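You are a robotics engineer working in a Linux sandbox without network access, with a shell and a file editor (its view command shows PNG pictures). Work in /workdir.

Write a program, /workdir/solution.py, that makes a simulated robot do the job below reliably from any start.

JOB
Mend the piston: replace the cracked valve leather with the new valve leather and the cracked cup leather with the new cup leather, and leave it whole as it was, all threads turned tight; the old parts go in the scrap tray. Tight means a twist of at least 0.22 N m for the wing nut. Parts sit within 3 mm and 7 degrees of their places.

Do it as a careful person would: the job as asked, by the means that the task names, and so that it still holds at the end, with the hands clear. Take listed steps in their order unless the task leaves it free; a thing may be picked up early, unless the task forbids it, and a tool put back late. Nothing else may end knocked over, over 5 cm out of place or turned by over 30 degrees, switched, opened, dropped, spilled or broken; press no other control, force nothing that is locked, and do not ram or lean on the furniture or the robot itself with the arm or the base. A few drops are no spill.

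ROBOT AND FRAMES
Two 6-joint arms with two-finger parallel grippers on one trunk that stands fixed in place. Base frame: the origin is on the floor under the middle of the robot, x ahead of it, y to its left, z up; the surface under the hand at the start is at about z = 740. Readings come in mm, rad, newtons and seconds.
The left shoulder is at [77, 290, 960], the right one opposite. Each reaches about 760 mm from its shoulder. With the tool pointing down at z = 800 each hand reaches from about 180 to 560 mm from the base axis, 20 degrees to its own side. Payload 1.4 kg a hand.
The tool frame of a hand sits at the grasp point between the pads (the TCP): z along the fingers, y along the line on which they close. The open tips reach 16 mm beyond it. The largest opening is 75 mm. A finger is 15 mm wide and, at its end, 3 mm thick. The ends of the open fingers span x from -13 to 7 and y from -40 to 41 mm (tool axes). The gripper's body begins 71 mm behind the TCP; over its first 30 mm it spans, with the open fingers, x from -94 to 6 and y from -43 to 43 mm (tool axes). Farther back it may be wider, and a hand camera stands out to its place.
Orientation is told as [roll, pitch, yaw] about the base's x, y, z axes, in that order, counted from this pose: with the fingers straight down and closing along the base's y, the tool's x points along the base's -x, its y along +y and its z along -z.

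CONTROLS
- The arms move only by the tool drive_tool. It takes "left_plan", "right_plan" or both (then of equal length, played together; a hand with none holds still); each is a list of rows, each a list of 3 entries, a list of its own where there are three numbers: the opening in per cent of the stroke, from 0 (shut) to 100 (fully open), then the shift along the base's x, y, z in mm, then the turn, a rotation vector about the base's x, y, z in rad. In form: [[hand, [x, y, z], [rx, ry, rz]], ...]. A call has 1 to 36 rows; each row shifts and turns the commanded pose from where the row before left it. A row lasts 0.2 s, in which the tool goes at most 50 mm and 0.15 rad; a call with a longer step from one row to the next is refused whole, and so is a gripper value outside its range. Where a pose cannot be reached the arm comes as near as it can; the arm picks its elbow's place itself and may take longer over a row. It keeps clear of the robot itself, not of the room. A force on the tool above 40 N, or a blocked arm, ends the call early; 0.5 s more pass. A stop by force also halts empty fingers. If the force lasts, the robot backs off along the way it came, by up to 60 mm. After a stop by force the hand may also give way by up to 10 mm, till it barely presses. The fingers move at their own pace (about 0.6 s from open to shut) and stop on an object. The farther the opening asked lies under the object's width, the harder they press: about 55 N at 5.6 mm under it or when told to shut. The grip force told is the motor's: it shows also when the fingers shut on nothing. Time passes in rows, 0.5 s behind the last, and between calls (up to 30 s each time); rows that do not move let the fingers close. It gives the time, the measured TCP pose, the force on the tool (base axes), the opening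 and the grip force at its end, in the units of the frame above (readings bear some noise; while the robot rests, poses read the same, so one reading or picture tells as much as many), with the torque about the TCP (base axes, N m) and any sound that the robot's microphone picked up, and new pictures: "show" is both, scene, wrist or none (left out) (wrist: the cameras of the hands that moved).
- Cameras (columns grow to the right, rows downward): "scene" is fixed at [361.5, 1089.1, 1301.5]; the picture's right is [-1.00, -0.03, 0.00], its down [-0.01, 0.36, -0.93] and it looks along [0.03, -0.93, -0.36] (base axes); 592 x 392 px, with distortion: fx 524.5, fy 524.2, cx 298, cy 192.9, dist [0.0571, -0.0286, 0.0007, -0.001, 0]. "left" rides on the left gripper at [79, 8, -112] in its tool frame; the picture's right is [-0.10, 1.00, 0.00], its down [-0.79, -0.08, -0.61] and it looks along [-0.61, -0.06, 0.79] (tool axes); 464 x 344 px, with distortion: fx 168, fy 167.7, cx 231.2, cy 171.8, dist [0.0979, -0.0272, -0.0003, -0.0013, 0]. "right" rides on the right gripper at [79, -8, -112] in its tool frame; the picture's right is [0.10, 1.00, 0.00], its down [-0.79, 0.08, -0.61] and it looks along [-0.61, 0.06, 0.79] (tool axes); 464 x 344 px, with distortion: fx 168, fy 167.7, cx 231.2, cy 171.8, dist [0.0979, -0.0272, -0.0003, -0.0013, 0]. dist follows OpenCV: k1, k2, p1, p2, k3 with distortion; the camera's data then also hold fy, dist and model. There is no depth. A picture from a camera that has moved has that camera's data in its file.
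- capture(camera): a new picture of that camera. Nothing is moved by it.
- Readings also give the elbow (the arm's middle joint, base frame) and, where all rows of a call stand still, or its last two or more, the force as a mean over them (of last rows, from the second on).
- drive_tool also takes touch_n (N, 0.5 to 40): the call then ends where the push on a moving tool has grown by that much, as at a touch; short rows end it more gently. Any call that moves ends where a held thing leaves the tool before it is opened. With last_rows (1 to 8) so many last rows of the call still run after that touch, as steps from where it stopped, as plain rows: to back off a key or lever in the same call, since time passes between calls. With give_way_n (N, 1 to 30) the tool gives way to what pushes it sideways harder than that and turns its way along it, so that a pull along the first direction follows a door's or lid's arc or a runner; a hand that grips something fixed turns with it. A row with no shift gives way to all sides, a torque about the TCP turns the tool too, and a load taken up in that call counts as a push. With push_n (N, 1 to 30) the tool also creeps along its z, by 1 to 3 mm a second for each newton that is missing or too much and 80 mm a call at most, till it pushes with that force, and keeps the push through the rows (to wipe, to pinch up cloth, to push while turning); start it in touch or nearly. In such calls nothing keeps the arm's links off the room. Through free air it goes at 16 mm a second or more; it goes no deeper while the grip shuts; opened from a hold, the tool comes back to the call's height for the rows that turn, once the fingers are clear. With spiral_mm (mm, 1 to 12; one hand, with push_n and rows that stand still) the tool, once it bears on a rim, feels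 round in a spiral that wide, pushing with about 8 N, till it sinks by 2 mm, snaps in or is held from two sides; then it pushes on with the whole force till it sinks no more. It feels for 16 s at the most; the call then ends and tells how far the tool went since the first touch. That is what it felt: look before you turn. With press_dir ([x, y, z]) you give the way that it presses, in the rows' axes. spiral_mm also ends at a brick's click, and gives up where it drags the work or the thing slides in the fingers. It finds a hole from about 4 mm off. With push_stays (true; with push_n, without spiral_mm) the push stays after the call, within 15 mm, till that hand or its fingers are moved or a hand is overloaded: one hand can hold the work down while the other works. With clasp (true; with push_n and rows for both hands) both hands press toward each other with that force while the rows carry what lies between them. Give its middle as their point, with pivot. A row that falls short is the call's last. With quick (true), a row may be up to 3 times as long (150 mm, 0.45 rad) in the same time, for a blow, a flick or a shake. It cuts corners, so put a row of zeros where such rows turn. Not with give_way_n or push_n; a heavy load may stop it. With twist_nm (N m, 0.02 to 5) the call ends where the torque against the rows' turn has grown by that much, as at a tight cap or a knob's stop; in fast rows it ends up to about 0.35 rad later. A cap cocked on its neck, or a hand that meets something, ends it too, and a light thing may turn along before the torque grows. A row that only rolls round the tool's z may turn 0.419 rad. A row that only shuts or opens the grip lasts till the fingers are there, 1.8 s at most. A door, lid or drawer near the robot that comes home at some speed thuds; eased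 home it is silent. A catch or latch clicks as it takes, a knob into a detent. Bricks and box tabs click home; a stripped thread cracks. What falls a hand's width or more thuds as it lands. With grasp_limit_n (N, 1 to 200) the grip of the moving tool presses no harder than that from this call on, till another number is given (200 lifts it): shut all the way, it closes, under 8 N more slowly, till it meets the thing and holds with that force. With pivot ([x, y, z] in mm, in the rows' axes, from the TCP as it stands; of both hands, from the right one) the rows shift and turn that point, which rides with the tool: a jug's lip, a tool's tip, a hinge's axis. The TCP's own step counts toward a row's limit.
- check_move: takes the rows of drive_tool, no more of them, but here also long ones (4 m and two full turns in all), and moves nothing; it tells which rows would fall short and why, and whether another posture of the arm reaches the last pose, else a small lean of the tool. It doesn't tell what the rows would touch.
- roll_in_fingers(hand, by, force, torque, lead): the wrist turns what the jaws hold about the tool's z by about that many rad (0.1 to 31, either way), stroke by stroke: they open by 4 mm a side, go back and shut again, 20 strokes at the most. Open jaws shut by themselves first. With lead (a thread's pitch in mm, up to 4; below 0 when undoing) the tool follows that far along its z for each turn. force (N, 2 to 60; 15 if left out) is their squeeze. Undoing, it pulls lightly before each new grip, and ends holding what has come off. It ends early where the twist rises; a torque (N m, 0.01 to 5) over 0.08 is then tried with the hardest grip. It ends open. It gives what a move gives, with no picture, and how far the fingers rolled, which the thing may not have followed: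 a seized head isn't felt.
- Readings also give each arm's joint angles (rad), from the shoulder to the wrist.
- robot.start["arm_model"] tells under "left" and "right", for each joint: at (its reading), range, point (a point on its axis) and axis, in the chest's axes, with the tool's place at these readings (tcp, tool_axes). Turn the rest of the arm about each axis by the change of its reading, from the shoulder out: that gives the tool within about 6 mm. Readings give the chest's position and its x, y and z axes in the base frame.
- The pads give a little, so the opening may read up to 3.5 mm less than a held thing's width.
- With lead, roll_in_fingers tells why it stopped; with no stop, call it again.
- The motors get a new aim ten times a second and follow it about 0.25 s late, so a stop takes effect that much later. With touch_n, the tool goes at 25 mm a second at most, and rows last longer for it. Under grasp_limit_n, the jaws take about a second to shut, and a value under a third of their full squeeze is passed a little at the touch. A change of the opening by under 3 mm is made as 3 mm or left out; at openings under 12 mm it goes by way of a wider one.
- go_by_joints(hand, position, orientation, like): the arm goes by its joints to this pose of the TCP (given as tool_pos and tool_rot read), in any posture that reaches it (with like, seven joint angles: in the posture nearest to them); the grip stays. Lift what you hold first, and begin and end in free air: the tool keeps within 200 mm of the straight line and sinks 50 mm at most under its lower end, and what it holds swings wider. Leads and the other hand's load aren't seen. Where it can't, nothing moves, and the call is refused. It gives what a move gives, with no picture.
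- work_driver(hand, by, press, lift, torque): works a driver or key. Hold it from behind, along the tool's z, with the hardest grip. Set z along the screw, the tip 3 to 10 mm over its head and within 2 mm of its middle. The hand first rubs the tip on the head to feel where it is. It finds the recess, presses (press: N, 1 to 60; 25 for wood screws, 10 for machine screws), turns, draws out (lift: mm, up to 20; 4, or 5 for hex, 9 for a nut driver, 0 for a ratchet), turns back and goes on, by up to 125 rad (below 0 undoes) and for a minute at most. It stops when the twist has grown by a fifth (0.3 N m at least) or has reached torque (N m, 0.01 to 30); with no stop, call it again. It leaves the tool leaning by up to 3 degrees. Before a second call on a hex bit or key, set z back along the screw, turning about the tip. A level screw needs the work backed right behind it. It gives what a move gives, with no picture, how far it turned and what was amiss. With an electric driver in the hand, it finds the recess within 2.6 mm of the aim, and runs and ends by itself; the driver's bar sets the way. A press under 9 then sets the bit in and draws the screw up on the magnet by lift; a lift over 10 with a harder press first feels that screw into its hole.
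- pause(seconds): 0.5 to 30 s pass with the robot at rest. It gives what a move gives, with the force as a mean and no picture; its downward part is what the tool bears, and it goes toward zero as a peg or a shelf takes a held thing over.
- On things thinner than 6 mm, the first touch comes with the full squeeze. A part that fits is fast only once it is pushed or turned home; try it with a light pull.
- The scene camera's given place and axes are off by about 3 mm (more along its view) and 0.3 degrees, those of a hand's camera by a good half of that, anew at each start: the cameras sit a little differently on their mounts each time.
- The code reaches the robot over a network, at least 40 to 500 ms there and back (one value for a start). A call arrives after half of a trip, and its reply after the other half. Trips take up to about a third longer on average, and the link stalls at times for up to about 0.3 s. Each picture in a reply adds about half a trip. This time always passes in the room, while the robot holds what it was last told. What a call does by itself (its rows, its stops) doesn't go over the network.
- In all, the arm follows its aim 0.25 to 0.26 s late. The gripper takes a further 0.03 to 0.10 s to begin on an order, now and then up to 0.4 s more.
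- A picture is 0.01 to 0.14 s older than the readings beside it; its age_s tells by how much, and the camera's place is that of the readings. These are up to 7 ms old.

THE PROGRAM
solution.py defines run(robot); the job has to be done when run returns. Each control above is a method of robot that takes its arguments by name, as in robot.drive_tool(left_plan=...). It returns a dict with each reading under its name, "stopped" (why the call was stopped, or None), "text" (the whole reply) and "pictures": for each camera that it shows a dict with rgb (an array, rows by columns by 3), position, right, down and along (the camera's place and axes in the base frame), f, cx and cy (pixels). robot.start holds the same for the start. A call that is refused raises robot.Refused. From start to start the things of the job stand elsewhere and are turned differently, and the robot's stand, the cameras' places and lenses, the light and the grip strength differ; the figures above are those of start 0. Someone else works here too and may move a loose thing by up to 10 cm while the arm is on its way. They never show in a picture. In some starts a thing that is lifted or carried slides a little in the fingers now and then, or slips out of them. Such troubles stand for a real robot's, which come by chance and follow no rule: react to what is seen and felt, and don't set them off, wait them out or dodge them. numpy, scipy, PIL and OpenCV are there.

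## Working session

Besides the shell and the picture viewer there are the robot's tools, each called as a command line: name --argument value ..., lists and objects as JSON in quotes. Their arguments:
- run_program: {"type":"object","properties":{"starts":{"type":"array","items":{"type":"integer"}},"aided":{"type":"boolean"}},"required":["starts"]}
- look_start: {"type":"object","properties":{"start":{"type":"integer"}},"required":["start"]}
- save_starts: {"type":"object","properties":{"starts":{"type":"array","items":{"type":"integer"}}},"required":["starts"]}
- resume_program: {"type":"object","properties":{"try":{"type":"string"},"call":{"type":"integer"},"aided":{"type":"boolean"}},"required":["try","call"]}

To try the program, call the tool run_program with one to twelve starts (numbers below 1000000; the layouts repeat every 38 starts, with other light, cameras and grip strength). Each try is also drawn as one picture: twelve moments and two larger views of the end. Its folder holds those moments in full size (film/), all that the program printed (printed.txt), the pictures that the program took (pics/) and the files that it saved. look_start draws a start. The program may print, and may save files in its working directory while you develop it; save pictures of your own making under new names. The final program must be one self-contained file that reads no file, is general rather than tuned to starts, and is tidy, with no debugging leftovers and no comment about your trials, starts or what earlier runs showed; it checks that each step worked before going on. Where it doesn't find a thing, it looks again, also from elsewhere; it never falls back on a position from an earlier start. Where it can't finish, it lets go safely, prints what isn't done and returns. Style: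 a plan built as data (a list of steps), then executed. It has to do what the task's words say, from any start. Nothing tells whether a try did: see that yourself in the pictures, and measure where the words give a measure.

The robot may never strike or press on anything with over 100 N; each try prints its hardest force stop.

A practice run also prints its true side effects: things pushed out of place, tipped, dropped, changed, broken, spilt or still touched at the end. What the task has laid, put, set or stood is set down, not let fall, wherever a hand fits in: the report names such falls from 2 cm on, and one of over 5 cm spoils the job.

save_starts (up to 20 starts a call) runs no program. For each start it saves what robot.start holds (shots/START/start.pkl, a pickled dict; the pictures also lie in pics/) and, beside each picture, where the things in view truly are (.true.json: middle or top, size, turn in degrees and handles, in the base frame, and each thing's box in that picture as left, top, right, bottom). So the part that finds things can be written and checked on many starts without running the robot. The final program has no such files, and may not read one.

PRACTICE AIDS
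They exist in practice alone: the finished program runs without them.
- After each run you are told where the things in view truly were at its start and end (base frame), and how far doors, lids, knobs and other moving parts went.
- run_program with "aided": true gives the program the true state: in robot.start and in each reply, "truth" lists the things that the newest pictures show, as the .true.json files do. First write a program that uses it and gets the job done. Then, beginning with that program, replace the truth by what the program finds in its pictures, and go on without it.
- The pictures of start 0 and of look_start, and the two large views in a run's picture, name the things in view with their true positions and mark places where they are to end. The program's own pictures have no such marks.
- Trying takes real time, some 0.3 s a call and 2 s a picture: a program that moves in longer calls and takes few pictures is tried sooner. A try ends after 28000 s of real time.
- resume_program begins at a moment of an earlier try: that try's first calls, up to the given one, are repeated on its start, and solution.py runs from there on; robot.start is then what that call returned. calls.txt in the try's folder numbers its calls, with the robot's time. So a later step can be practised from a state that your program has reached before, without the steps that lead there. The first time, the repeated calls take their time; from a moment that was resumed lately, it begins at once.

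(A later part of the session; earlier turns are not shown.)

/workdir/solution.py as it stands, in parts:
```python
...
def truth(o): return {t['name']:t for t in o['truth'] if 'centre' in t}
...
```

```bash
cd /workdir; mkdir -p src; cat > src/a_geometry.py <<'E'
"""Mends the pump piston: takes it apart, scraps the cracked leathers and builds it up with the new ones.

The arms' readings are millimetres and degrees off, so the hand cameras locate the hands: outlines of known
things are fitted to the edges in each picture, and a Kalman filter learns each arm's error from these fits.
Lengths are in mm, angles in rad, forces in N.
"""
from dataclasses import dataclass

import cv2
import numpy as np
from scipy.spatial.transform import Rotation


class Trouble(Exception):
    """A step cannot be finished."""


# ---------------------------------------------------------------- geometry

UP = np.array([0., 0., 1.])
FINGERS_DOWN = np.diag([-1., 1., -1.])
norm = np.linalg.norm


def unit(v):
    return v / (norm(v, axis=-1, keepdims=True) + 1e-12)


def turn(vector):
    return Rotation.from_rotvec(vector).as_matrix()


def turn_vector(matrix):
    return Rotation.from_matrix(matrix).as_rotvec()


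def wrap(angle, period=2 * np.pi):
    return (angle + period / 2) % period - period / 2


def grip_axes(yaw, pitch):
    """Tool axes with the fingers closing level and pointing down, their tips swung by pitch towards yaw."""
    return turn(yaw * UP) @ turn([0, -pitch, 0]) @ FINGERS_DOWN


class Pose:
    """A place p and axes R. pose @ other chains poses, pose(points) moves points, pose + v shifts it."""

    def __init__(self, p, R=None):
        self.p = np.array(p, float)
        self.R = np.eye(3) if R is None else R

    def __call__(self, points):
        return np.asarray(points, float) @ self.R.T + self.p

    def __matmul__(self, other):
        return Pose(self(other.p), self.R @ other.R)

    def __add__(self, shift):
        return Pose(self.p + shift, self.R)

    def inverse(self):
        return Pose(-self.p @ self.R, self.R.T)

    def nudged(self, twist):
        return Pose(self.p + twist[:3], turn(twist[3:]) @ self.R)

    def twist_to(self, other):
        return np.r_[other.p - self.p, turn_vector(other.R @ self.R.T)]

    def swung(self, pivot, vector):
        """This pose turned by a rotation vector about a point."""
        rotation = turn(vector)
        return Pose(pivot + rotation @ (self.p - pivot), rotation @ self.R)

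    @property
    def yaw(self):
        return np.arctan2(-self.R[0, 1], self.R[1, 1])

    @property
    def tilt(self):
        return np.arccos(np.clip(self.R[2, 2], -1, 1))


class Kinematics:
    """Forward and inverse kinematics of one arm, from robot.start["arm_model"]."""
    JOINTS = [0, 1, 3, 4, 5, 6]

    def __init__(self, model, chest):
        self.at = np.array(model["at"])[self.JOINTS]
        self.low, self.high = np.array(model["range"])[self.JOINTS].T
        self.points = np.array(model["point"])[self.JOINTS] + chest
        self.axes = unit(np.array(model["axis"])[self.JOINTS])
        self.skews = np.array([np.cross(np.eye(3), axis) for axis in self.axes])
        self.tool = Pose(np.array(model["tcp"]) + chest, turn(turn_vector(np.array(model["tool_axes"]).T)))

    def forward(self, angles):
        """The tool's pose and Jacobian."""
        link, axes, points = Pose([0, 0, 0]), [], []
        for angle, point, axis, skew in zip(angles - self.at, self.points, self.axes, self.skews):
            axes.append(link.R @ axis)
            points.append(link(point))
            rotation = np.eye(3) + np.sin(angle) * skew + (1 - np.cos(angle)) * skew @ skew
            link = link @ Pose(point - rotation @ point, rotation)
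        tool = link @ self.tool
        return tool, np.c_[np.cross(axes, tool.p - np.array(points)), axes].T

    def inverse(self, goal):
        """Joint angles that come nearest to the pose, and whether they reach it."""
        angles = np.array([0., .6, 1.4, .8, 1.57, 0.])
        weights = np.array([1., 1., 1., 200., 200., 200.])
        for _ in range(20):
            tool, jacobian = self.forward(angles)
            miss = tool.twist_to(goal) * weights
            if norm(miss) < .5:
                return angles, True
            jacobian = jacobian * weights[:, None]
            step = np.linalg.solve(jacobian.T @ jacobian + 60 * np.eye(6), jacobian.T @ miss)
            angles = np.clip(angles + step / max(1., 2 * abs(step).max()), self.low + .03, self.high - .03)
        return angles, False

    def bearing(self, point):
        """The direction in which the arm reaches out to a point."""
        x, y = point[:2] - self.points[0, :2]
        return np.arctan2(y, x)


E
cat > src/b_edges.py <<'E'
# ---------------------------------------------------------------- edges in pictures

# How a thing differs from what lies beside it: weights on log brightness, log red/green and log green/blue.
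GREEN, RED, RUDDY = (-.15, -1., -.2), (0., .6, -.4), (-.3, 1.5, 0.)
STEEL, PALE, BRASS = (.5, .3, 0.), (.3, -1.5, .5), (0., .3, .5)
GREY, DARK, ANY = (-.1, -.3, -.6), (-.5, 0., -.3), (0., 0., 0.)


class Edges:
    """Samples of an outline: point, tangent, outward direction and contrast; a view adds where they show."""

    def __init__(self, **columns):
        self.__dict__.update(columns)

    @classmethod
    def along(cls, points, tangents, outward, contrast):
        columns = np.broadcast_arrays(*(np.asarray(c, float) for c in (points, tangents, outward, contrast)))
        return cls(**dict(zip(("point", "tangent", "outward", "contrast"), columns)))

    @classmethod
    def join(cls, pieces):
        return cls(**{name: np.concatenate([vars(piece)[name] for piece in pieces]) for name in vars(pieces[0])})

    def __getitem__(self, which):
        return Edges(**{name: column[which] for name, column in vars(self).items()})

    def __len__(self):
        return len(self.point)


def ring(radius, z, contrast, count=32, centre=(0, 0)):
    angles = np.arange(count) * 2 * np.pi / count
    outward = np.c_[np.cos(angles), np.sin(angles), np.zeros(count)]
    return Edges.along(np.r_[centre, z] + radius * outward, np.cross(UP, outward), outward, contrast)


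def frame(half_x, half_y, z, contrast, corner=4, count=20):
    sides = []
    for outward in np.array([(1, 0, 0), (0, 1, 0), (-1, 0, 0), (0, -1, 0)]):
        tangent = np.cross(UP, outward)
        distance, half = (half_x, half_y) if outward[0] else (half_y, half_x)
        points = z * UP + distance * outward + np.linspace(corner - half, half - corner, count)[:, None] * tangent
        sides.append(Edges.along(points, tangent, outward, contrast))
    return Edges.join(sides)


def facing(edges, eye):
    return ((eye - edges.point) * edges.outward).sum(1) > 0


def silhouette(foot, top, eye):
    """The outline of an upright solid: the foot of the walls that face the eye, the top of the others."""
    return Edges.join([foot[facing(foot, eye)], top[~facing(top, eye)]])


def behind_drum(points, eye, radius, foot, top):
    """Which points are hidden from the eye by an upright cylinder round the z axis."""
    rays = eye - points
    first, last = np.sort(np.clip((np.array([[foot], [top]]) - points[:, 2]) / (rays[:, 2] + 1e-9), 0, 1), 0)
    nearest = np.clip(-(points * rays)[:, :2].sum(1) / ((rays[:, :2] ** 2).sum(1) + 1e-9), first, last)
    return (norm((points + nearest[:, None] * rays)[:, :2], axis=1) < radius) & (last > 0)


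def tones(rgb):
    red, green, blue = np.moveaxis(np.log(rgb + 8), -1, 0)
    return np.stack([(red + green) / 2, red - green, green - blue], -1)


def finger_outline(opening):
    """The fingers' edges as the hand camera sees them, in the tool frame."""
    back_z, front_z = np.arange(14., -40, -4), np.arange(10., -33, -6)
    thickness = np.interp(-back_z, [-14, -10, 14, 18, 38], [1.8, 2.6, 5.5, 6.55, 13.3])
    pad = np.interp(-front_z, [-10, 2, 32], [-.45, -.7, .15])
    pieces = []
    for side in (-1, 1):
        back = np.c_[7 + .065 * (16 - back_z), side * (opening / 2 + thickness), back_z]
        front = np.c_[-3 - .75 * (16 - front_z), side * (opening / 2 + pad), front_z]
        pieces += [Edges.along(back, unit(np.gradient(back, axis=0)), (0, side, 0), DARK),
                   Edges.along(front, unit(np.gradient(front, axis=0)), (0, -side, 0), DARK),
                   Edges.along([(5.7, side * (opening / 2 + 1.3), 16)] * 3, (0, 1, 0), (1, 0, 0), DARK)]
    return Edges.join(pieces)


class View:
    """A hand camera's picture. eye is the camera's pose, as well as it is known."""
    FINGER_HULL = np.array([(7, 0, 16), (7, 2, 16), (-3, 0, 16), (12, 20, -48), (12, 28, -64), (-60, 0, -60)])

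    def __init__(self, picture, mount, opening):
        self.rgb = np.asarray(picture["rgb"], np.float32)
        self.focal = np.array([picture["f"], picture.get("fy", picture["f"])])
        self.centre = np.array([picture["cx"], picture["cy"]])
        self.distortion = picture.get("dist", np.zeros(5))
        self.eye = mount
        hand = np.zeros(self.rgb.shape[:2], np.uint8)
        solids = [(self.FINGER_HULL + (0, opening / 2, 0)) * (1, side, 1) for side in (-1, 1)]
        solids.append([(12, y, z) for y in (-66, 66) for z in (-60, -120)])
        for solid in solids:
            cv2.fillConvexPoly(hand, cv2.convexHull(self.project(solid).round().astype(np.int32)), 1)
        hand[[0, -1]] = hand[:, [0, -1]] = 1
        self.room = cv2.distanceTransform(1 - hand, cv2.DIST_L2, 3)

    def project(self, points):
        x, y, depth = np.moveaxis((np.asarray(points) - self.eye.p) @ self.eye.R, -1, 0)
        x, y = x / np.maximum(depth, 1e-3), y / np.maximum(depth, 1e-3)
        k1, k2, p1, p2, k3 = self.distortion
        r2 = np.minimum(x * x + y * y, 3.5)
        gain = 1 + r2 * (k1 + r2 * (k2 + r2 * k3)) + np.clip(2 * (p1 * y + p2 * x), -.1, .1)
        return np.stack([x * gain + p2 * r2, y * gain + p1 * r2], -1) * self.focal + self.centre

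    @staticmethod
    def sample(image, pixels):
        pixels = np.clip(pixels, -9, 9999).astype(np.float32)
        return cv2.remap(image, pixels[..., 0], pixels[..., 1], cv2.INTER_LINEAR, borderMode=cv2.BORDER_REPLICATE)

    def place(self, edges, pose, margin=3.):
        """The samples of a thing at this pose that lie in the picture, clear of the hand, with pixels and normals."""
        edges = edges[:]
        edges.pixel = self.project(pose(edges.point))
        tangent = unit(self.project(pose(edges.point + .1 * edges.tangent)) - edges.pixel)
        outward = self.project(pose(edges.point + .1 * edges.outward)) - edges.pixel
        edges.normal = tangent[:, ::-1] * (-1, 1)
        edges.normal[(edges.normal * outward).sum(1) < 0] *= -1
        return edges[self.sample(self.room, edges.pixel[None])[0] >= margin] if len(edges) else edges

    def scan(self, edges, reach):
        """Along each sample's normal in half pixels: offsets, strength of an edge of its kind there, colours."""
        offsets = np.arange(-reach - 3, reach + 3.1, .5)
        line = edges.pixel[:, None] + offsets[:, None] * edges.normal[:, None]
        aside = (edges.normal[:, ::-1] * (-1, 1))[:, None]
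        colours = sum(self.sample(self.rgb, line + k * aside) for k in (-1, 0, 1)) / 3
        tone = tones(colours)
        steps = tone[:, 3:-9] - tone[:, 9:-3]
        strength = np.where(edges.contrast.any(1)[:, None], (steps * edges.contrast[:, None]).sum(-1),
                            norm(steps * (.6, 1.5, 1.), axis=-1))
        return offsets[6:-6], strength, colours

    def match(self, edges, reach):
        """Notes for each placed sample the edge found within reach, and how clear it is (0 to 1)."""
        offsets, strength, colours = self.scan(edges, reach)
        rows = np.arange(len(edges))
        best = (strength * np.exp(-.5 * (offsets / reach) ** 2)).argmax(1)
        near = colours[rows[:, None], best[:, None] + np.arange(13)]
        level = (near * (near[:, 1:4].mean(1) - near[:, 9:12].mean(1))[:, None]).sum(-1)
        slope = level[:, :-3] - level[:, 3:]
        peak = slope[:, 1:-1].argmax(1) + 1
        before, at, after = (slope[rows, peak + k] for k in (-1, 0, 1))
        fine = peak - 4.5 + np.clip(.5 * (before - after) / (before - 2 * at + after - 1e-6), -1, 1)
        edges.found = edges.pixel + (offsets[best] + fine / 2)[:, None] * edges.normal
        edges.clarity = np.clip((strength[rows, best] - .03) / .12, 0, 1)
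        return edges

    def misfit(self, edges, pose):
        """The matched samples' distances from their edges in pixels, and how a twist of the thing changes them."""
        points = pose(edges.point)
        probes = points + .01 * np.r_[np.zeros((1, 3)), np.eye(3)][:, None]
        distance = ((self.project(probes) - edges.found) * edges.normal).sum(-1)
        slope = (distance[1:] - distance[0]).T / .01
        return distance[0], np.c_[slope, np.cross(points - pose.p, slope)]

    def agreement(self, edges, pose):
        """The share of the matched samples that lie on a clear edge."""
        return float(np.mean(edges.clarity * np.exp(-.5 * (self.misfit(edges, pose)[0] / .8) ** 2)))

    def fit(self, outline, guess, leeway, reaches=(5, 3, 2), margin=3.):
        """The pose near the guess at which outline(pose) fits best, its agreement and the number of samples seen.

        leeway tells how far the guess may be off: three shifts and three turns.
        """
        pose, stiffness = guess, np.diag(1. / np.square(leeway))
        for reach in reaches:
            edges = self.place(outline(pose), pose, margin)
            if len(edges) < 10:
                return guess, 0., 0
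            self.match(edges, reach)
            for tolerance in (.5, .3, .2):
                distance, jacobian = self.misfit(edges, pose)
                weighted = jacobian.T * 4 * edges.clarity / (1 + (distance / (tolerance * reach)) ** 2)
                pose = pose.nudged(-np.linalg.solve(weighted @ jacobian + stiffness,
                                                    weighted @ distance + stiffness @ guess.twist_to(pose)))
        return pose, self.agreement(edges, pose), len(edges)

    def best_swing(self, edges, span):
        """The turn of the camera, of up to span pixels, that lays the placed samples on edges best."""
        offsets, strength, _ = self.scan(edges, 2 * span)
        x, y = ((edges.pixel - self.centre) / self.focal).T
        flow = np.array([[x * y, 1 + y * y], [-1 - x * x, -x * y], [y, -x]])
        steps = np.linspace(-span, span, 2 * int(min(span, 14)) + 1)
        swings = np.stack(np.meshgrid(steps, steps, np.linspace(-span, span, 9)), -1).reshape(-1, 3)
        index = (swings @ (flow * edges.normal.T).sum(1) - offsets[0]) * 2
        index = np.clip(index.round().astype(int), 0, len(offsets) - 1)
        score = np.clip(strength, 0, .25)[np.arange(len(edges)), index].mean(1)
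        return self.eye.R @ swings[(score - .004 * norm(swings, axis=1) / span).argmax()] / self.focal[0]

    def candidates(self, outline, yaws, blur, count):
        """Poses on the table at which a flat outline lies on edges of its kind, the likeliest first."""
        cell = max(blur / 2, 1.5)
        xs, ys = np.arange(*WORK_AREA[0], cell), np.arange(*WORK_AREA[1], cell)
        grid = np.stack(np.broadcast_arrays(xs[:, None], ys, TABLE + outline.point[0, 2]), -1)
        pixels = self.project(grid)
        tone = (tones(self.sample(self.rgb, pixels)) @ outline.contrast[0]).astype(np.float32)
        seen = self.sample(self.room, pixels) > 3
        slopes = [cv2.GaussianBlur(slope * seen, (0, 0), blur / cell) for slope in np.gradient(tone)]
        scale = np.hypot(*slopes) + .05 * cell / blur
        half = int(norm(outline.point[:, :2], axis=1).max() / cell) + 1
        scores = []
        for yaw in yaws:
            cells = (outline.point @ turn(yaw * UP).T / cell).round().astype(int) + half
            kernel = np.zeros((2 * half + 1, 2 * half + 1, 3), np.float32)
            np.add.at(kernel, (cells[:, 0], cells[:, 1]), -outline.outward @ turn(yaw * UP).T)
            scores.append(sum(cv2.filter2D(slopes[k] / scale, -1, kernel[..., k], borderType=cv2.BORDER_CONSTANT)
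                              for k in (0, 1)))
        score, which = np.max(scores, 0), np.argmax(scores, 0)
        poses = []
        for _ in range(count):
            i, j = np.unravel_index(score.argmax(), score.shape)
            poses.append(Pose([xs[i], ys[j], TABLE], turn(yaws[which[i, j]] * UP)))
            cv2.circle(score, (int(j), int(i)), int(15 / cell), -1e9, -1)
        return poses


E
cat > src/c_things.py <<'E'
# ---------------------------------------------------------------- the things of the job

TABLE = 740.
WORK_AREA = (170., 760.), (-480., 520.)
ROD_TOP = 74.
PEGS = [(x, y) for x in (-42, 42) for y in (-85, 0, 85)]


class Thing:
    """Something on the table. Its pose is that of the middle of its underside; None while it is not found."""
    name = ""
    pose = None

    def drums(self):
        """Upright cylinders (x, y, radius, foot, top) that stand for its bulk."""
        return []


class Stand(Thing):
    name, plan_view, blur = "piston's stand", frame(36, 50, 4, GREEN), 7.

    def outline(self, eye):
        screws = [ring(4.3, 5.6, STEEL, 10, (x, y)) for x in (-26, 26) for y in (-40, 40)]
        edges = Edges.join([silhouette(frame(35.8, 49.8, .6, GREEN), frame(35.8, 49.8, 4, GREEN), eye)] + screws)
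        return edges[~behind_drum(edges.point, eye, 22, 8, 30) & ~behind_drum(edges.point, eye, 7, 30, ROD_TOP)]

    def drums(self):
        return [(0, 0, 22, 0, 30), (0, 0, 5, 30, ROD_TOP)]


class Tray(Thing):
    name, plan_view, blur = "scrap tray", frame(66, 88, 14, RED, 14), 9.

    def outline(self, eye):
        return silhouette(frame(58.8, 84.2, 3, RED, 14), frame(58.8, 84.2, 28, RED, 14), eye)


class Board(Thing):
    name, plan_view, blur = "peg board", frame(84, 126, 6, RUDDY), 5.

    def outline(self, eye):
        edges = silhouette(frame(82, 125, 1, RUDDY, count=28), frame(82, 125, 10, RUDDY, count=28), eye)
        for x, y, radius, foot, top in self.drums():
            edges = edges[~behind_drum(edges.point - (x, y, 0), eye - (x, y, 0), radius + 3, foot, top)]
        pegs = [silhouette(ring(13, 10, PALE, 14, peg), ring(13, 30, PALE, 14, peg), eye) for peg in PEGS]
        return Edges.join([edges] + pegs)

    def drums(self):
        return [(x, y, 13, 10, 34) for x, y in PEGS]


E
cat > src/d_scene.py <<'E'
# ---------------------------------------------------------------- where the hands and things are

class Scene:
    """The things' poses, with a Kalman filter over both arms' errors and the places of stand, tray and board.

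    An arm's error is made of joint offsets, a turn and a shift of the tool, a shift of the arm's foot, and a
    passing twist (play and sag) that fades as the arm moves on.
    """
    ARM_DOUBT = np.r_[[.008] * 6, [.06] * 3, [1.5] * 3, [2., 2., 5.], [1.2] * 3, [.005] * 3]
    ARM = {"left": np.arange(21), "right": np.arange(21, 42)}
    UNKNOWN_PLACE = np.array([60., 60., .3])

    def __init__(self, parts):
        self.parts = parts
        self.stand, self.tray, self.board = self.landmarks = Stand(), Tray(), Board()
        self.slot = {mark: 42 + 3 * k + np.arange(3) for k, mark in enumerate(self.landmarks)}
        self.state = np.zeros(51)
        self.cov = np.diag(np.r_[self.ARM_DOUBT, self.ARM_DOUBT, np.tile(self.UNKNOWN_PLACE, 3)] ** 2)

    @staticmethod
    def error_model(arm, angles):
        tool, jacobian = arm.kinematics.forward(angles)
        zero = np.zeros((3, 3))
        return np.c_[jacobian, np.r_[zero, tool.R], np.r_[tool.R, zero], np.eye(6)[:, :3], np.eye(6)]

    def error(self, arm, angles):
        """The twist from the tool's read pose to its true one."""
        return self.error_model(arm, angles) @ self.state[self.ARM[arm.side]]

    def fade(self, arm, travel):
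        """Forgets the passing part of an arm's error after its joints have moved by so much."""
        passing, kept = self.ARM[arm.side][-6:], .95 * np.exp(-travel / .5)
        self.state[passing] *= kept
        self.cov[passing] *= kept
        self.cov[:, passing] *= kept
        self.cov[passing, passing] += (1 - kept ** 2) * self.ARM_DOUBT[-6:] ** 2

    def put(self, mark, pose):
        """Starts a landmark anew at a rough pose."""
        slot = self.slot[mark]
        self.state[slot] = np.r_[pose.p[:2], pose.yaw]
        self.cov[slot] = self.cov[:, slot] = 0
        self.cov[slot, slot] = self.UNKNOWN_PLACE ** 2
        mark.pose = Pose([*pose.p[:2], TABLE], turn(pose.yaw * UP))

    def outline(self, thing, pose, view):
        """The outline of a thing at this pose, without what other things hide."""
        edges = thing.outline(pose.inverse()(view.eye.p))
        points, hidden = pose(edges.point), np.zeros(len(edges), bool)
        for other in (*self.landmarks, *self.parts):
            if other is not thing and other.pose:
                inward = other.pose.inverse()
                local, eye = inward(points), inward(view.eye.p)
                for x, y, radius, foot, top in other.drums():
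                    hidden |= behind_drum(local - (x, y, 0), eye - (x, y, 0), radius + 2, foot, top)
        return edges[~hidden]

    def locate(self, arm, view):
        """Learns from the landmarks in a picture just taken; sets view.eye and returns their agreements."""
        own, model = self.ARM[arm.side], self.error_model(arm, arm.angles)
        marks = [mark for mark in self.landmarks if mark.pose]

        def adopt(state):
            view.eye = arm.reading.nudged(model @ state[own]) @ arm.mount
            for mark in self.landmarks:
                x, y, yaw = state[self.slot[mark]]
                mark.pose = mark.pose and Pose([x, y, TABLE], turn(yaw * UP))

        def placed():
            samples = {mark: view.place(self.outline(mark, mark.pose, view), mark.pose) for mark in marks}
            return {mark: edges for mark, edges in samples.items() if len(edges) >= 12}

        for mark in (self.tray, self.board):
            self.cov[self.slot[mark], self.slot[mark]] += np.square([.3, .3, .002])
        prior, agreements = np.linalg.inv(self.cov), {}
        while True:
            state, information = self.state.copy(), prior
            adopt(state)
            seen = placed()
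            if not seen:
                return agreements
            doubt = np.sqrt(np.diag(model @ self.cov[np.ix_(own, own)] @ model.T)[3:].max())
            swing = view.best_swing(Edges.join(list(seen.values())), round(min(5 + 400 * doubt, 28)))
            view.eye = view.eye.nudged(np.r_[0, 0, 0, swing])
            for reach in (6, 4, 3, 2) if doubt > .02 else (4, 2.5, 2):
                seen = {mark: view.match(edges, reach) for mark, edges in placed().items()}
                for tolerance in (1., .4, .2):
                    adopt(state)
                    tool = (view.eye @ arm.mount.inverse()).p
                    information, pull = prior.copy(), prior @ (state - self.state)
                    for mark, edges in seen.items():
                        distance, slope = view.misfit(edges, mark.pose)
                        jacobian = np.zeros((len(edges), len(state)))
                        jacobian[:, self.slot[mark]] = slope[:, [0, 1, 5]]
                        slope[:, 3:] += np.cross(mark.pose.p - tool, slope[:, :3])
                        jacobian[:, own] = -slope @ model
                        stray = ((edges.pixel - edges.found) * edges.normal).sum(1) if tolerance == 1 else distance
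                        weights = (4 if mark is self.stand else 1) / (1 + (stray / (tolerance * reach)) ** 2)
                        weighted = jacobian.T * weights * edges.clarity
                        information += weighted @ jacobian
                        pull += weighted @ distance
                    state = state - np.linalg.solve(information, pull)
                adopt(state)
            agreements.update({mark: view.agreement(edges, mark.pose) for mark, edges in seen.items()})
            worst = min(seen, key=agreements.get, default=None)
            if worst is None or agreements[worst] >= SEEN:
                self.state, self.cov = state, np.linalg.inv(information)
                return agreements
            marks.remove(worst)

    def discover(self, mark, view, leeway):
        """Searches the whole picture for a landmark; tells whether it was found."""
        fits = [view.fit(lambda pose: self.outline(mark, pose, view), guess, leeway, (6, 4, 3, 2))
                for guess in view.candidates(mark.plan_view, np.radians(np.arange(-90, 90, 6)), mark.blur, 3)]
        pose, agreement, count = max(fits, key=lambda fit: fit[1] * min(fit[2], 70))
        if agreement > SEEN + .1 and count > 35:
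            self.put(mark, pose)
            return True
        return False


SEEN = .3
E
cat > src/e_arm.py <<'E'
# ---------------------------------------------------------------- moving the arms

class Link:
    """The robot's controls, with the newest readings kept."""

    def __init__(self, robot):
        self.robot = robot
        self.readings = robot.start

    def call(self, control, **arguments):
        try:
            reply = getattr(self.robot, control)(**arguments)
        except self.robot.Refused as refusal:
            raise Trouble(f"the robot refused {control}: {refusal}") from refusal
        if "left_tool_pos" in reply:
            self.readings = reply
        return reply


class Arm:
    """One arm. Poses given to it and by it are true ones: its learnt error is allowed for."""
    STROKE = 75.

    def __init__(self, link, scene, side):
        self.link, self.scene, self.side = link, scene, side
        self.sign = 1 if side == "left" else -1
        start = link.robot.start
        self.kinematics = Kinematics(start["arm_model"][side], np.array(start["chest position"]))
        picture = start["pictures"][side]
        axes = turn(turn_vector(np.array([picture["right"], picture["down"], picture["along"]]).T))
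        self.mount = self.reading.inverse() @ Pose(picture["position"], axes)
        self.opening = self.STROKE

    def read(self, name):
        return np.array(self.link.readings[f"{self.side}_{name}"], float)

    @property
    def reading(self):
        return Pose(self.read("tool_pos"), Rotation.from_euler("xyz", self.read("tool_rot")).as_matrix() @ FINGERS_DOWN)

    @property
    def angles(self):
        return self.read("joint angles")[Kinematics.JOINTS]

    @property
    def width(self):
        return float(self.read("grip_width"))

    @property
    def pose(self):
        return self.reading.nudged(self.scene.error(self, self.angles))

    def aim(self, pose):
        """What the readings must be for the tool to be truly at this pose, and whether the arm gets there."""
        angles, reached = self.kinematics.inverse(pose)
        aim = pose.nudged(-self.scene.error(self, angles))
        return aim

    def reaches(self, pose, spare=8.):
        outward = turn(self.kinematics.bearing(pose.p) * UP)[:, 0]
        return self.kinematics.inverse(self.aim(pose) + spare * outward)[1]

    def drive(self, twists, **options):
        """Runs rows of shifts and turns; returns why they ended early, or None."""
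        for first in range(0, len(twists), 36):
            before = self.angles
            rows = [[100 * self.opening / self.STROKE, [float(v) for v in twist[:3]], [float(v) for v in twist[3:]]]
                    for twist in twists[first:first + 36]]
            reply = self.link.call("drive_tool", **{self.side + "_plan": rows}, **options)
            self.scene.fade(self, norm(self.angles - before))
            ended = reply["stopped"] or next((f"{key}: {reply[key]}" for key in reply if "out of reach" in key), None)
            if ended:
                return ended
        return None

    def follow(self, poses, pace=30., **options):
        """Goes through the poses at pace mm a row; returns why the move ended early, or None."""
        twists, last = [], self.reading
        for aim in map(self.aim, poses):
            twist = last.twist_to(aim)
            count = int(max(norm(twist[:3]) / pace, norm(twist[3:]) / .14)) + 1
            twists += [twist / count] * count
            last = aim
        return self.drive(twists, **options)

    def go(self, *poses, pace=30.):
        ended = self.follow(poses, pace)
        if ended:
            raise Trouble(f"the {self.side} arm was held up ({ended})")

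    def settle(self, pose, within=.6):
        """Works the tool against the joints' friction until it rests at the pose."""
        for gain in (1., .8, .7, .6, .6, .6):
            miss = self.pose.twist_to(pose)
            if norm(miss * (1, 1, .6, 40, 40, 20)) < within:
                break
            count = int(max(norm(miss[:3]) / 15, norm(miss[3:]) / .1)) + 1
            self.drive([gain * miss / count] * count)

    def grip(self, opening, force=200):
        self.opening = opening
        self.drive([np.zeros(6)] * 2, grasp_limit_n=force)

    def picture(self):
        return self.link.call("capture", camera=self.side)["pictures"][self.side]

    def look(self):
        """Takes a picture and locates the hand by it."""
        view = View(self.picture(), self.mount, self.width)
        view.agreements = self.scene.locate(self, view)
        return view

    def calibrate(self):
        """Finds how the camera sits on the hand from where the fingers show."""
        view = View(self.picture(), self.mount, self.width)
        fingers = finger_outline(self.width)
        tool, agreement, _ = view.fit(lambda pose: fingers, Pose([0, 0, 0]), [2.5] * 3 + [.002] * 3, (8, 5, 3, 2), 0)
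        if agreement > .6:
            self.mount = tool.inverse() @ self.mount
        return agreement > .6


E
cat > dev/log.py <<'E'
import pickle, zlib, time, traceback
np.set_printoptions(precision=2,suppress=True,linewidth=170)
NOTES=[]
def note(*a): NOTES.append(' '.join(str(x) for x in a))
class Rec:
    def __init__(s,r): s.r=r; s.start=r.start; s.Refused=r.Refused; s.log=[('start',{},r.start)]; s.truth={}; s.keep(r.start)
    def keep(s,o):
        for t in o.get('truth') or []:
            if 'centre' in t: s.truth[t['name']]=t
    def __getattr__(s,n):
        def f(**k):
            o=getattr(s.r,n)(**k); s.log.append((n,k,o)); s.keep(o)
            h='left' if 'left_plan' in k or 'left' in (k.get('hand'),k.get('camera')) else 'right'
            if n!='capture' and h+'_tool_pos' in o:
                rows=k.get(h+'_plan'); 
                d='' if not rows else f"{len(rows)}r g{rows[-1][0]*.75:.0f} d{np.sum([r[1] for r in rows],0).round(1)} rz{sum(r[2][2] for r in rows):.2f}"
                ex=[(a,b) for a,b in o.items() if not a.startswith(('left_','right_','chest')) and 'allow' not in a and a not in('t','text','truth','pictures','stopped')]
                note(f"   #{len(s.log)-1} t{o['t']} {h[0]} {d}",{a:b for a,b in k.items() if 'plan' not in a} or '','->',o[h+'_tool_pos'],'F',o[h+'_ft_force'],'Tz',o[h+'_wrist_torque'][2],'w',o[h+'_grip_width'],o[h+'_grip_force'],o['stopped'] or '',ex or '')
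            elif n=='capture': note(f"   #{len(s.log)-1} capture {k['camera']}")
            return o
        return f
def logged(fn):
    def run(robot):
        global REC
        REC=Rec(robot)
        try: fn(REC)
        except Exception: note(traceback.format_exc()); print(traceback.format_exc()[-300:])
        finally:
            if not getattr(robot,'__dict__',{}).get('replay'):
                open('notes.txt','w').write('\n'.join(NOTES)+'\n'); pickle.dump(REC.log,open('log.pkl','wb'))
    return run
def tr(name):
    t=REC.truth.get(name); return t and (t['centre'],t['yaw'],t['tilt'],t['foot_top_z'])
E
cat > dev/ex2.py <<'E'
class Stack(Thing):
    def drums(self): return [(0,0,29,30,56),(0,0,24,56,80)]
def setup(robot):
    link=Link(robot); st=Stack(); scene=Scene([st]); arms=[Arm(link,scene,s) for s in('left','right')]
    for a in arms:
        a.go(Pose([300,a.sign*190,1000],grip_axes(-a.sign*.3,.4)))
    for a in arms:
        note('calib',a.calibrate(),a.mount.p)
        v=a.look()
        for m in (scene.tray,scene.stand,scene.board):
            if not m.pose:
                note(m.name,scene.discover(m,v,[20,20,20,.06,.06,.2])); st.pose=scene.stand.pose
                note({k.name:round(x,2) for k,x in scene.locate(a,v).items()})
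        note({k.name:round(x,2) for k,x in v.agreements.items()},scene.state[42:],scene.error(a,a.angles))
    a=min(arms,key=lambda a:norm(scene.stand.pose.p[:2]-a.kinematics.points[0,:2]))
    b=arms[1-arms.index(a)]
    b.go(Pose([270,b.sign*420,960],grip_axes(b.sign*.4,0)))
    return link,scene,st,a
def main(robot):
    link,scene,st,a=setup(robot)
    def grasp(yaw,z):
        R=grip_axes(yaw,.3); return Pose(scene.stand.pose([0,0,z])-R@[0,0,9],R)
    def look():
        v=a.look(); st.pose=scene.stand.pose; note({k.name:round(x,2) for k,x in v.agreements.items()},scene.state[42:45],scene.error(a,a.angles)*[1,1,1,57,57,57],'nut',tr('wing nut'))
    az=a.kinematics.bearing(scene.stand.pose.p)
    a.go(grasp(az,130)); look()
    y0=az+wrap(scene.stand.pose.yaw+np.pi/2-az,np.pi)
    a.go(grasp(az-1.57,110)); look()
    a.go(grasp(az,110),grasp(az+1.57,110)); look()
    a.opening=60
    a.go(grasp(y0,100)); look()
    z=71
    a.go(grasp(y0,z),pace=10); a.settle(grasp(y0,z)); look()
    for k in range(9):
        a.settle(grasp(y0,z))
        a.grip(0,200 if k<2 else 20)
        if k==0: look()
        note('stroke',k,a.follow([grasp(y,z) for y in np.linspace(y0,az+1.57,int((az+1.57-y0)/.12)+2)[1:]]))
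        look()
        p0=a.pose.p
        e=a.drive([np.r_[0,0,2.,0,0,0]]*8,touch_n=5); note('pull',e,a.pose.p-p0)
        if a.pose.p[2]-p0[2]>9: break
        a.follow([grasp(az+1.57,z)])
        a.grip(62)
        y0=az-1.57
        a.follow([grasp(y,z) for y in np.linspace(az+1.57,y0,26)[1:]])
        look()
    a.go(a.pose+30*UP); look()
run=logged(main)
E
cat src/[a-e]_*.py dev/log.py dev/ex2.py > solution.py
cat > tmp/a.py <<'E'
import pickle,sys,time
exec(open('solution.py').read())
L=pickle.load(open('runs/004_start5/log.pkl','rb'))
class R: start=L[0]; Refused=Exception
link=Link(R); st=Stack(); scene=Scene([st]); arms={s:Arm(link,scene,s) for s in('left','right')}
done=set()
for o in L[1:]:
    for h,p in o['pictures'].items():
        a=arms[h]; q=a.angles; link.readings=o; scene.fade(a,norm(a.angles-q)); a.picture=lambda:p
        if h not in done: done.add(h); print(a.calibrate(),a.mount.p)
        t=time.time(); p0=a.pose; v=a.look()
        for m in (scene.tray,scene.stand,scene.board):
            if not m.pose: print(m.name,scene.discover(m,v,[20,20,20,.06,.06,.2])); st.pose=scene.stand.pose; v.agreements=scene.locate(a,v)
        print(h[0],np.array(list(v.agreements.values())),scene.state[42:45],'innov',p0.twist_to(a.pose)*[1,1,1,57,57,57],round(time.time()-t,2))
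E
python3 tmp/a.py
```

```text
True [  80.14    8.36 -112.42]
scrap tray True
piston's stand True
peg board True
l [0.61 0.74 0.29] [459.94  -4.35  -1.55] innov [ 1.14 -0.89  9.69  1.94 -2.74  0.11] 1.11
l [0.62 0.69 0.27] [458.17  -7.58  -1.61] innov [ 1.09  0.02 -1.07 -0.17  0.   -3.63] 0.13
l [0.59 0.7  0.34] [457.83  -8.54  -1.61] innov [ 0.46  0.61 -0.76 -0.22 -0.07 -0.48] 0.07
l [0.47 0.61 0.31] [456.44  -7.43  -1.61] innov [ 0.3  -0.9  -1.02 -0.32 -0.13  0.53] 0.08
l [0.57 0.7  0.22] [457.9   -8.34  -1.6 ] innov [ 4.82  0.37  1.07  1.74 -0.39  0.06] 0.18
l [0.46 0.63 0.19] [454.21   0.37  -1.6 ] innov [ 4.71  3.97  2.17  1.76  1.57 -0.14] 0.16
l [0.61 0.67 0.23] [453.34   0.36  -1.6 ] innov [-0.79 -0.47 -1.53  0.17  0.46  0.24] 0.15
l [0.49 0.64 0.21] [453.99  -1.01  -1.6 ] innov [ 1.66 -0.13 -3.86 -0.39  0.12  0.17] 0.09
l [0.57 0.72 0.37] [454.65  -0.94  -1.6 ] innov [-1.17  0.58  0.03 -0.11 -0.26 -0.36] 0.07
l [0.51 0.55 0.24] [455.12  -1.24  -1.59] innov [-2.91  2.88  1.01 -0.29 -0.16 -0.2 ] 0.11
l [0.45 0.59 0.2 ] [455.56  -1.71  -1.59] innov [-2.27  1.77  1.26  0.03 -0.02 -0.24] 0.08
l [0.53 0.53 0.29] [455.39  -1.48  -1.59] innov [-0.27  2.45 -1.35 -0.25 -0.23 -0.22] 0.08
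l [0.59 0.86 0.38] [455.52  -1.57  -1.59] innov [ 0.51 -0.2  -0.9   0.18 -0.05  0.41] 0.04
l [0.59 0.79 0.33] [455.75  -1.74  -1.59] innov [-1.51  1.06  1.82 -0.29  0.02 -0.07] 0.05
l [0.57 0.82 0.34] [455.82  -1.74  -1.59] innov [-0.27  0.05  0.41  0.08 -0.02  0.03] 0.05
True [  79.12   -6.43 -108.26]
r [0.17 0.77 0.39] [456.69  -0.2   -1.59] innov [ 1.14 -1.23  3.08  2.5  -3.25 -3.95] 0.11
r [0.47 0.27 0.18] [458.88  -1.18  -1.59] innov [-8.08  5.92  2.39 -1.24 -0.04 -1.36] 0.09
r [0.5  0.38 0.16] [458.19  -1.49  -1.59] innov [ 1.81 -1.09  0.01  0.02  0.65 -0.32] 0.07
r [0.48 0.17] [458.06  -1.66  -1.59] innov [ 1.14 -0.17 -1.53 -0.02 -0.31 -0.  ] 0.06
r [0.58 0.25 0.27] [459.23  -0.34  -1.59] innov [ 3.38  4.36  0.94  1.61  0.34 -0.54] 0.1
r [0.57 0.5  0.25] [463.56   4.59  -1.58] innov [ 7.06  1.83  1.12  3.79 -1.17  0.44] 0.08
r [0.32] [464.57   5.    -1.58] innov [-3.23  6.98  4.09  0.78 -0.22  0.52] 0.03
r [0.12] [464.57   5.    -1.58] innov [0. 0. 0. 0. 0. 0.] 0.04
r [0.49 0.42 0.18] [464.78   5.37  -1.58] innov [-0.91 -3.36 -1.58 -0.26  0.18 -0.17] 0.07
r [0.52 0.38 0.27] [463.2    3.92  -1.58] innov [-3.27 -5.2  -4.83 -0.39  0.47  0.4 ] 0.06
r [0.55 0.22] [462.48   3.13  -1.57] innov [-1.97 -5.26 -2.31 -0.81  0.39  0.71] 0.06
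r [0.51 0.09 0.17] [461.96   2.77  -1.57] innov [-0.27 -4.33 -1.33 -0.2   0.36  0.07] 0.08
r [0.47 0.63 0.26] [462.08   2.74  -1.57] innov [-1.03 -1.34  1.44  0.46  0.22 -0.54] 0.07
r [0.49 0.24 0.3 ] [462.33   2.8   -1.57] innov [-2.93  1.08 -0.27  0.4   0.6   0.4 ] 0.1
r [0.46 0.56 0.33] [462.35   2.87  -1.57] innov [-0.33 -0.43  0.23  0.19  0.06 -0.09] 0.05
```

```bash
cd /workdir; python3 - <<'E'
import re
def sub(f,a,b):
    s=open(f).read(); assert a in s,a; open(f,'w').write(s.replace(a,b))
sub('src/c_things.py',"~behind_drum(edges.point, eye, 7, 30, ROD_TOP)]","~behind_drum(edges.point, eye, 30, 36, 60)]")
sub('src/d_scene.py',"""        fits = [view.fit(lambda pose: self.outline(mark, pose, view), guess, leeway, (6, 4, 3, 2))
                for guess in view.candidates(mark.plan_view, np.radians(np.arange(-90, 90, 6)), mark.blur, 3)]
""","""        fits = [view.fit(lambda pose: self.outline(mark, pose, view), guess, leeway, (9, 6, 4, 3, 2))
                for yaws in np.radians(np.arange(-87, 90, 6)).reshape(5, -1)
                for guess in view.candidates(mark.plan_view, yaws, mark.blur, 2)]
""")
E
cat > dev/sub.py <<'E'
def sub(f,a,b):
    f=f if '/' in f else __import__('glob').glob(f'/workdir/src/{f}_*.py')[0]
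    s=open(f).read(); assert s.count(a)==1,(s.count(a),a); open(f,'w').write(s.replace(a,b))
E
cat src/[a-e]_*.py dev/log.py dev/ex2.py > solution.py; python3 tmp/a.py
```

```text
True [  80.14    8.36 -112.42]
scrap tray True
piston's stand True
peg board True
l [0.9  0.87 0.25] [437.69 -22.41   0.03] innov [ 0.11 -0.12  0.03 -0.35 -1.18 -0.15] 2.07
l [0.93 0.91 0.27] [436.45 -23.08   0.  ] innov [ 0.5  -0.07 -0.17  0.04 -0.07 -1.62] 0.2
l [0.93 0.91 0.14] [436.3 -23.    0. ] innov [ 0.32  0.    0.08  0.06  0.03 -0.02] 0.19
l [0.97 0.78 0.13] [435.92 -22.76   0.  ] innov [ 0.2  -0.13 -0.48 -0.03 -0.12 -0.31] 0.15
l [0.95 0.96 0.15] [438.56 -23.04  -0.  ] innov [ 3.49 -2.5  -0.7   0.46 -0.56  0.06] 0.17
l [0.9  0.81 0.06] [438.32 -21.19  -0.  ] innov [ 1.99 -0.55 -0.03 -0.    0.02  0.08] 0.18
l [0.96 0.8  0.13] [438.2  -21.37   0.  ] innov [ 0.    0.07  0.02 -0.05  0.22  0.09] 0.14
l [0.96 0.65 0.31] [438.03 -21.38  -0.  ] innov [ 0.28 -0.81 -0.33 -0.14 -0.02  0.15] 0.08
l [0.94 0.88 0.19] [438.2  -21.35  -0.  ] innov [-0.76 -0.51 -0.25  0.08 -0.02 -0.36] 0.14
l [0.93 0.74 0.19] [438.27 -21.46  -0.  ] innov [-1.48  1.21  0.65  0.27  0.05 -0.47] 0.14
l [0.88 0.74 0.13] [438.42 -21.57  -0.01] innov [-1.35  0.76  0.5   0.17 -0.08 -0.36] 0.14
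l [0.89 0.68 0.32] [438.   -21.57  -0.01] innov [-0.23  0.25  0.06  0.08  0.11 -0.09] 0.08
l [0.96 0.89 0.2 ] [437.84 -21.5   -0.01] innov [ 0.59 -0.86 -0.04  0.1   0.02  0.14] 0.11
l [0.91 0.79 0.04] [437.89 -21.58  -0.01] innov [ 0.08  0.52  0.66 -0.04 -0.01  0.11] 0.12
l [0.92 0.85 0.05] [437.9  -21.59  -0.01] innov [-0.05 -0.01  0.12  0.06  0.01 -0.04] 0.13
True [  79.12   -6.43 -108.26]
r [0.92 0.94 0.05] [439.24 -19.87  -0.  ] innov [ 0.07 -1.23  3.63  2.54  2.3  -4.44] 0.17
r [0.92 0.71 0.06] [439.99 -19.07   0.  ] innov [ 0.57 -1.2  -2.02  0.29 -0.42  0.28] 0.08
r [0.93 0.74 0.07] [440.   -19.03   0.  ] innov [ 0.06 -0.15 -0.75  0.08 -0.01  0.04] 0.12
r [0.93 0.83] [440.3  -18.76   0.01] innov [ 0.56 -0.61 -1.01  0.22 -0.2   0.15] 0.06
r [0.92 0.82 0.12] [440.41 -18.3    0.01] innov [ 0.73  0.92 -0.66  0.29  0.79  0.03] 0.12
r [0.92 0.84 0.05] [439.7  -18.24   0.01] innov [ 0.89  1.31 -0.97  0.16  1.05 -0.52] 0.12
r [0.87] [439.9  -17.96   0.01] innov [-0.74  0.37 -1.09  0.2  -0.05  0.26] 0.06
r [0.83] [439.72 -17.64   0.01] innov [-0.21 -0.84  1.56  0.71  0.09 -0.25] 0.04
r [0.91 0.79 0.1 ] [439.62 -17.65   0.01] innov [ 0.43 -0.91  0.15  0.02  0.07  0.08] 0.07
r [0.92 0.88] [439.58 -17.63   0.  ] innov [-1.48 -0.8   0.   -0.   -0.01  0.29] 0.05
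r [0.91] [439.65 -17.61   0.01] innov [-1.05 -0.86 -0.11 -0.1  -0.1   0.29] 0.03
r [0.88 0.28] [439.46 -17.66   0.  ] innov [-0.03 -0.37 -0.13 -0.02  0.06  0.28] 0.09
r [0.92 0.88 0.05] [439.42 -17.73   0.  ] innov [ 0.46 -0.04  0.16  0.05  0.04 -0.21] 0.1
r [0.88 0.7  0.07] [439.65 -17.57   0.01] innov [-0.66  0.33  1.28  0.03 -0.02  0.26] 0.11
r [0.89 0.68 0.04] [439.67 -17.54   0.01] innov [-0.06 -0.08  0.32  0.02  0.    0.  ] 0.1
```

run_program --starts '[2]' --aided true

```text
start 2: the program ran to its end; ended at 221 s after 135 calls; force stops 0; side effects: none; picture: runs/005_start2/film.png
truly, at the start (base frame, mm): new valve leather middle [417.0, 148.0, 772.0], turned -102.0 degrees; valve seat middle [435.0, -70.0, 783.0], turned -90.0 degrees; new cup leather middle [355.0, 225.0, 747.0], turned -74.0 degrees; wing nut middle [435.0, -70.0, 808.0], turned -90.0 degrees; cracked valve leather middle [435.0, -70.0, 772.0], turned -90.0 degrees; cracked cup leather middle [435.0, -70.0, 789.0], turned -90.0 degrees; scrap tray top [455.0, -255.0, 744.0], turned -90.0 degrees; peg board middle [459.0, 139.0, 759.0], turned -102.0 degrees; scrap tray middle [455.0, -255.0, 754.0], turned -90.0 degrees; pump piston leaflet middle [691.0, -201.0, 873.0], turned -92.0 degrees
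truly, at the end (base frame, mm): new valve leather middle [417.0, 148.0, 772.0], turned -102.0 degrees; valve seat middle [435.0, -70.0, 783.0], turned -90.0 degrees; new cup leather middle [355.0, 225.0, 747.0], turned -74.0 degrees; wing nut middle [435.0, -70.0, 814.0], turned -60.0 degrees; cracked valve leather middle [435.0, -70.0, 772.0], turned -90.0 degrees; cracked cup leather middle [434.0, -70.0, 789.0], turned -97.0 degrees; scrap tray top [455.0, -255.0, 744.0], turned -90.0 degrees; scrap tray middle [455.0, -255.0, 754.0], turned -90.0 degrees; peg board middle [459.0, 139.0, 759.0], turned -102.0 degrees; pump piston leaflet middle [691.0, -201.0, 873.0], turned -92.0 degrees
```

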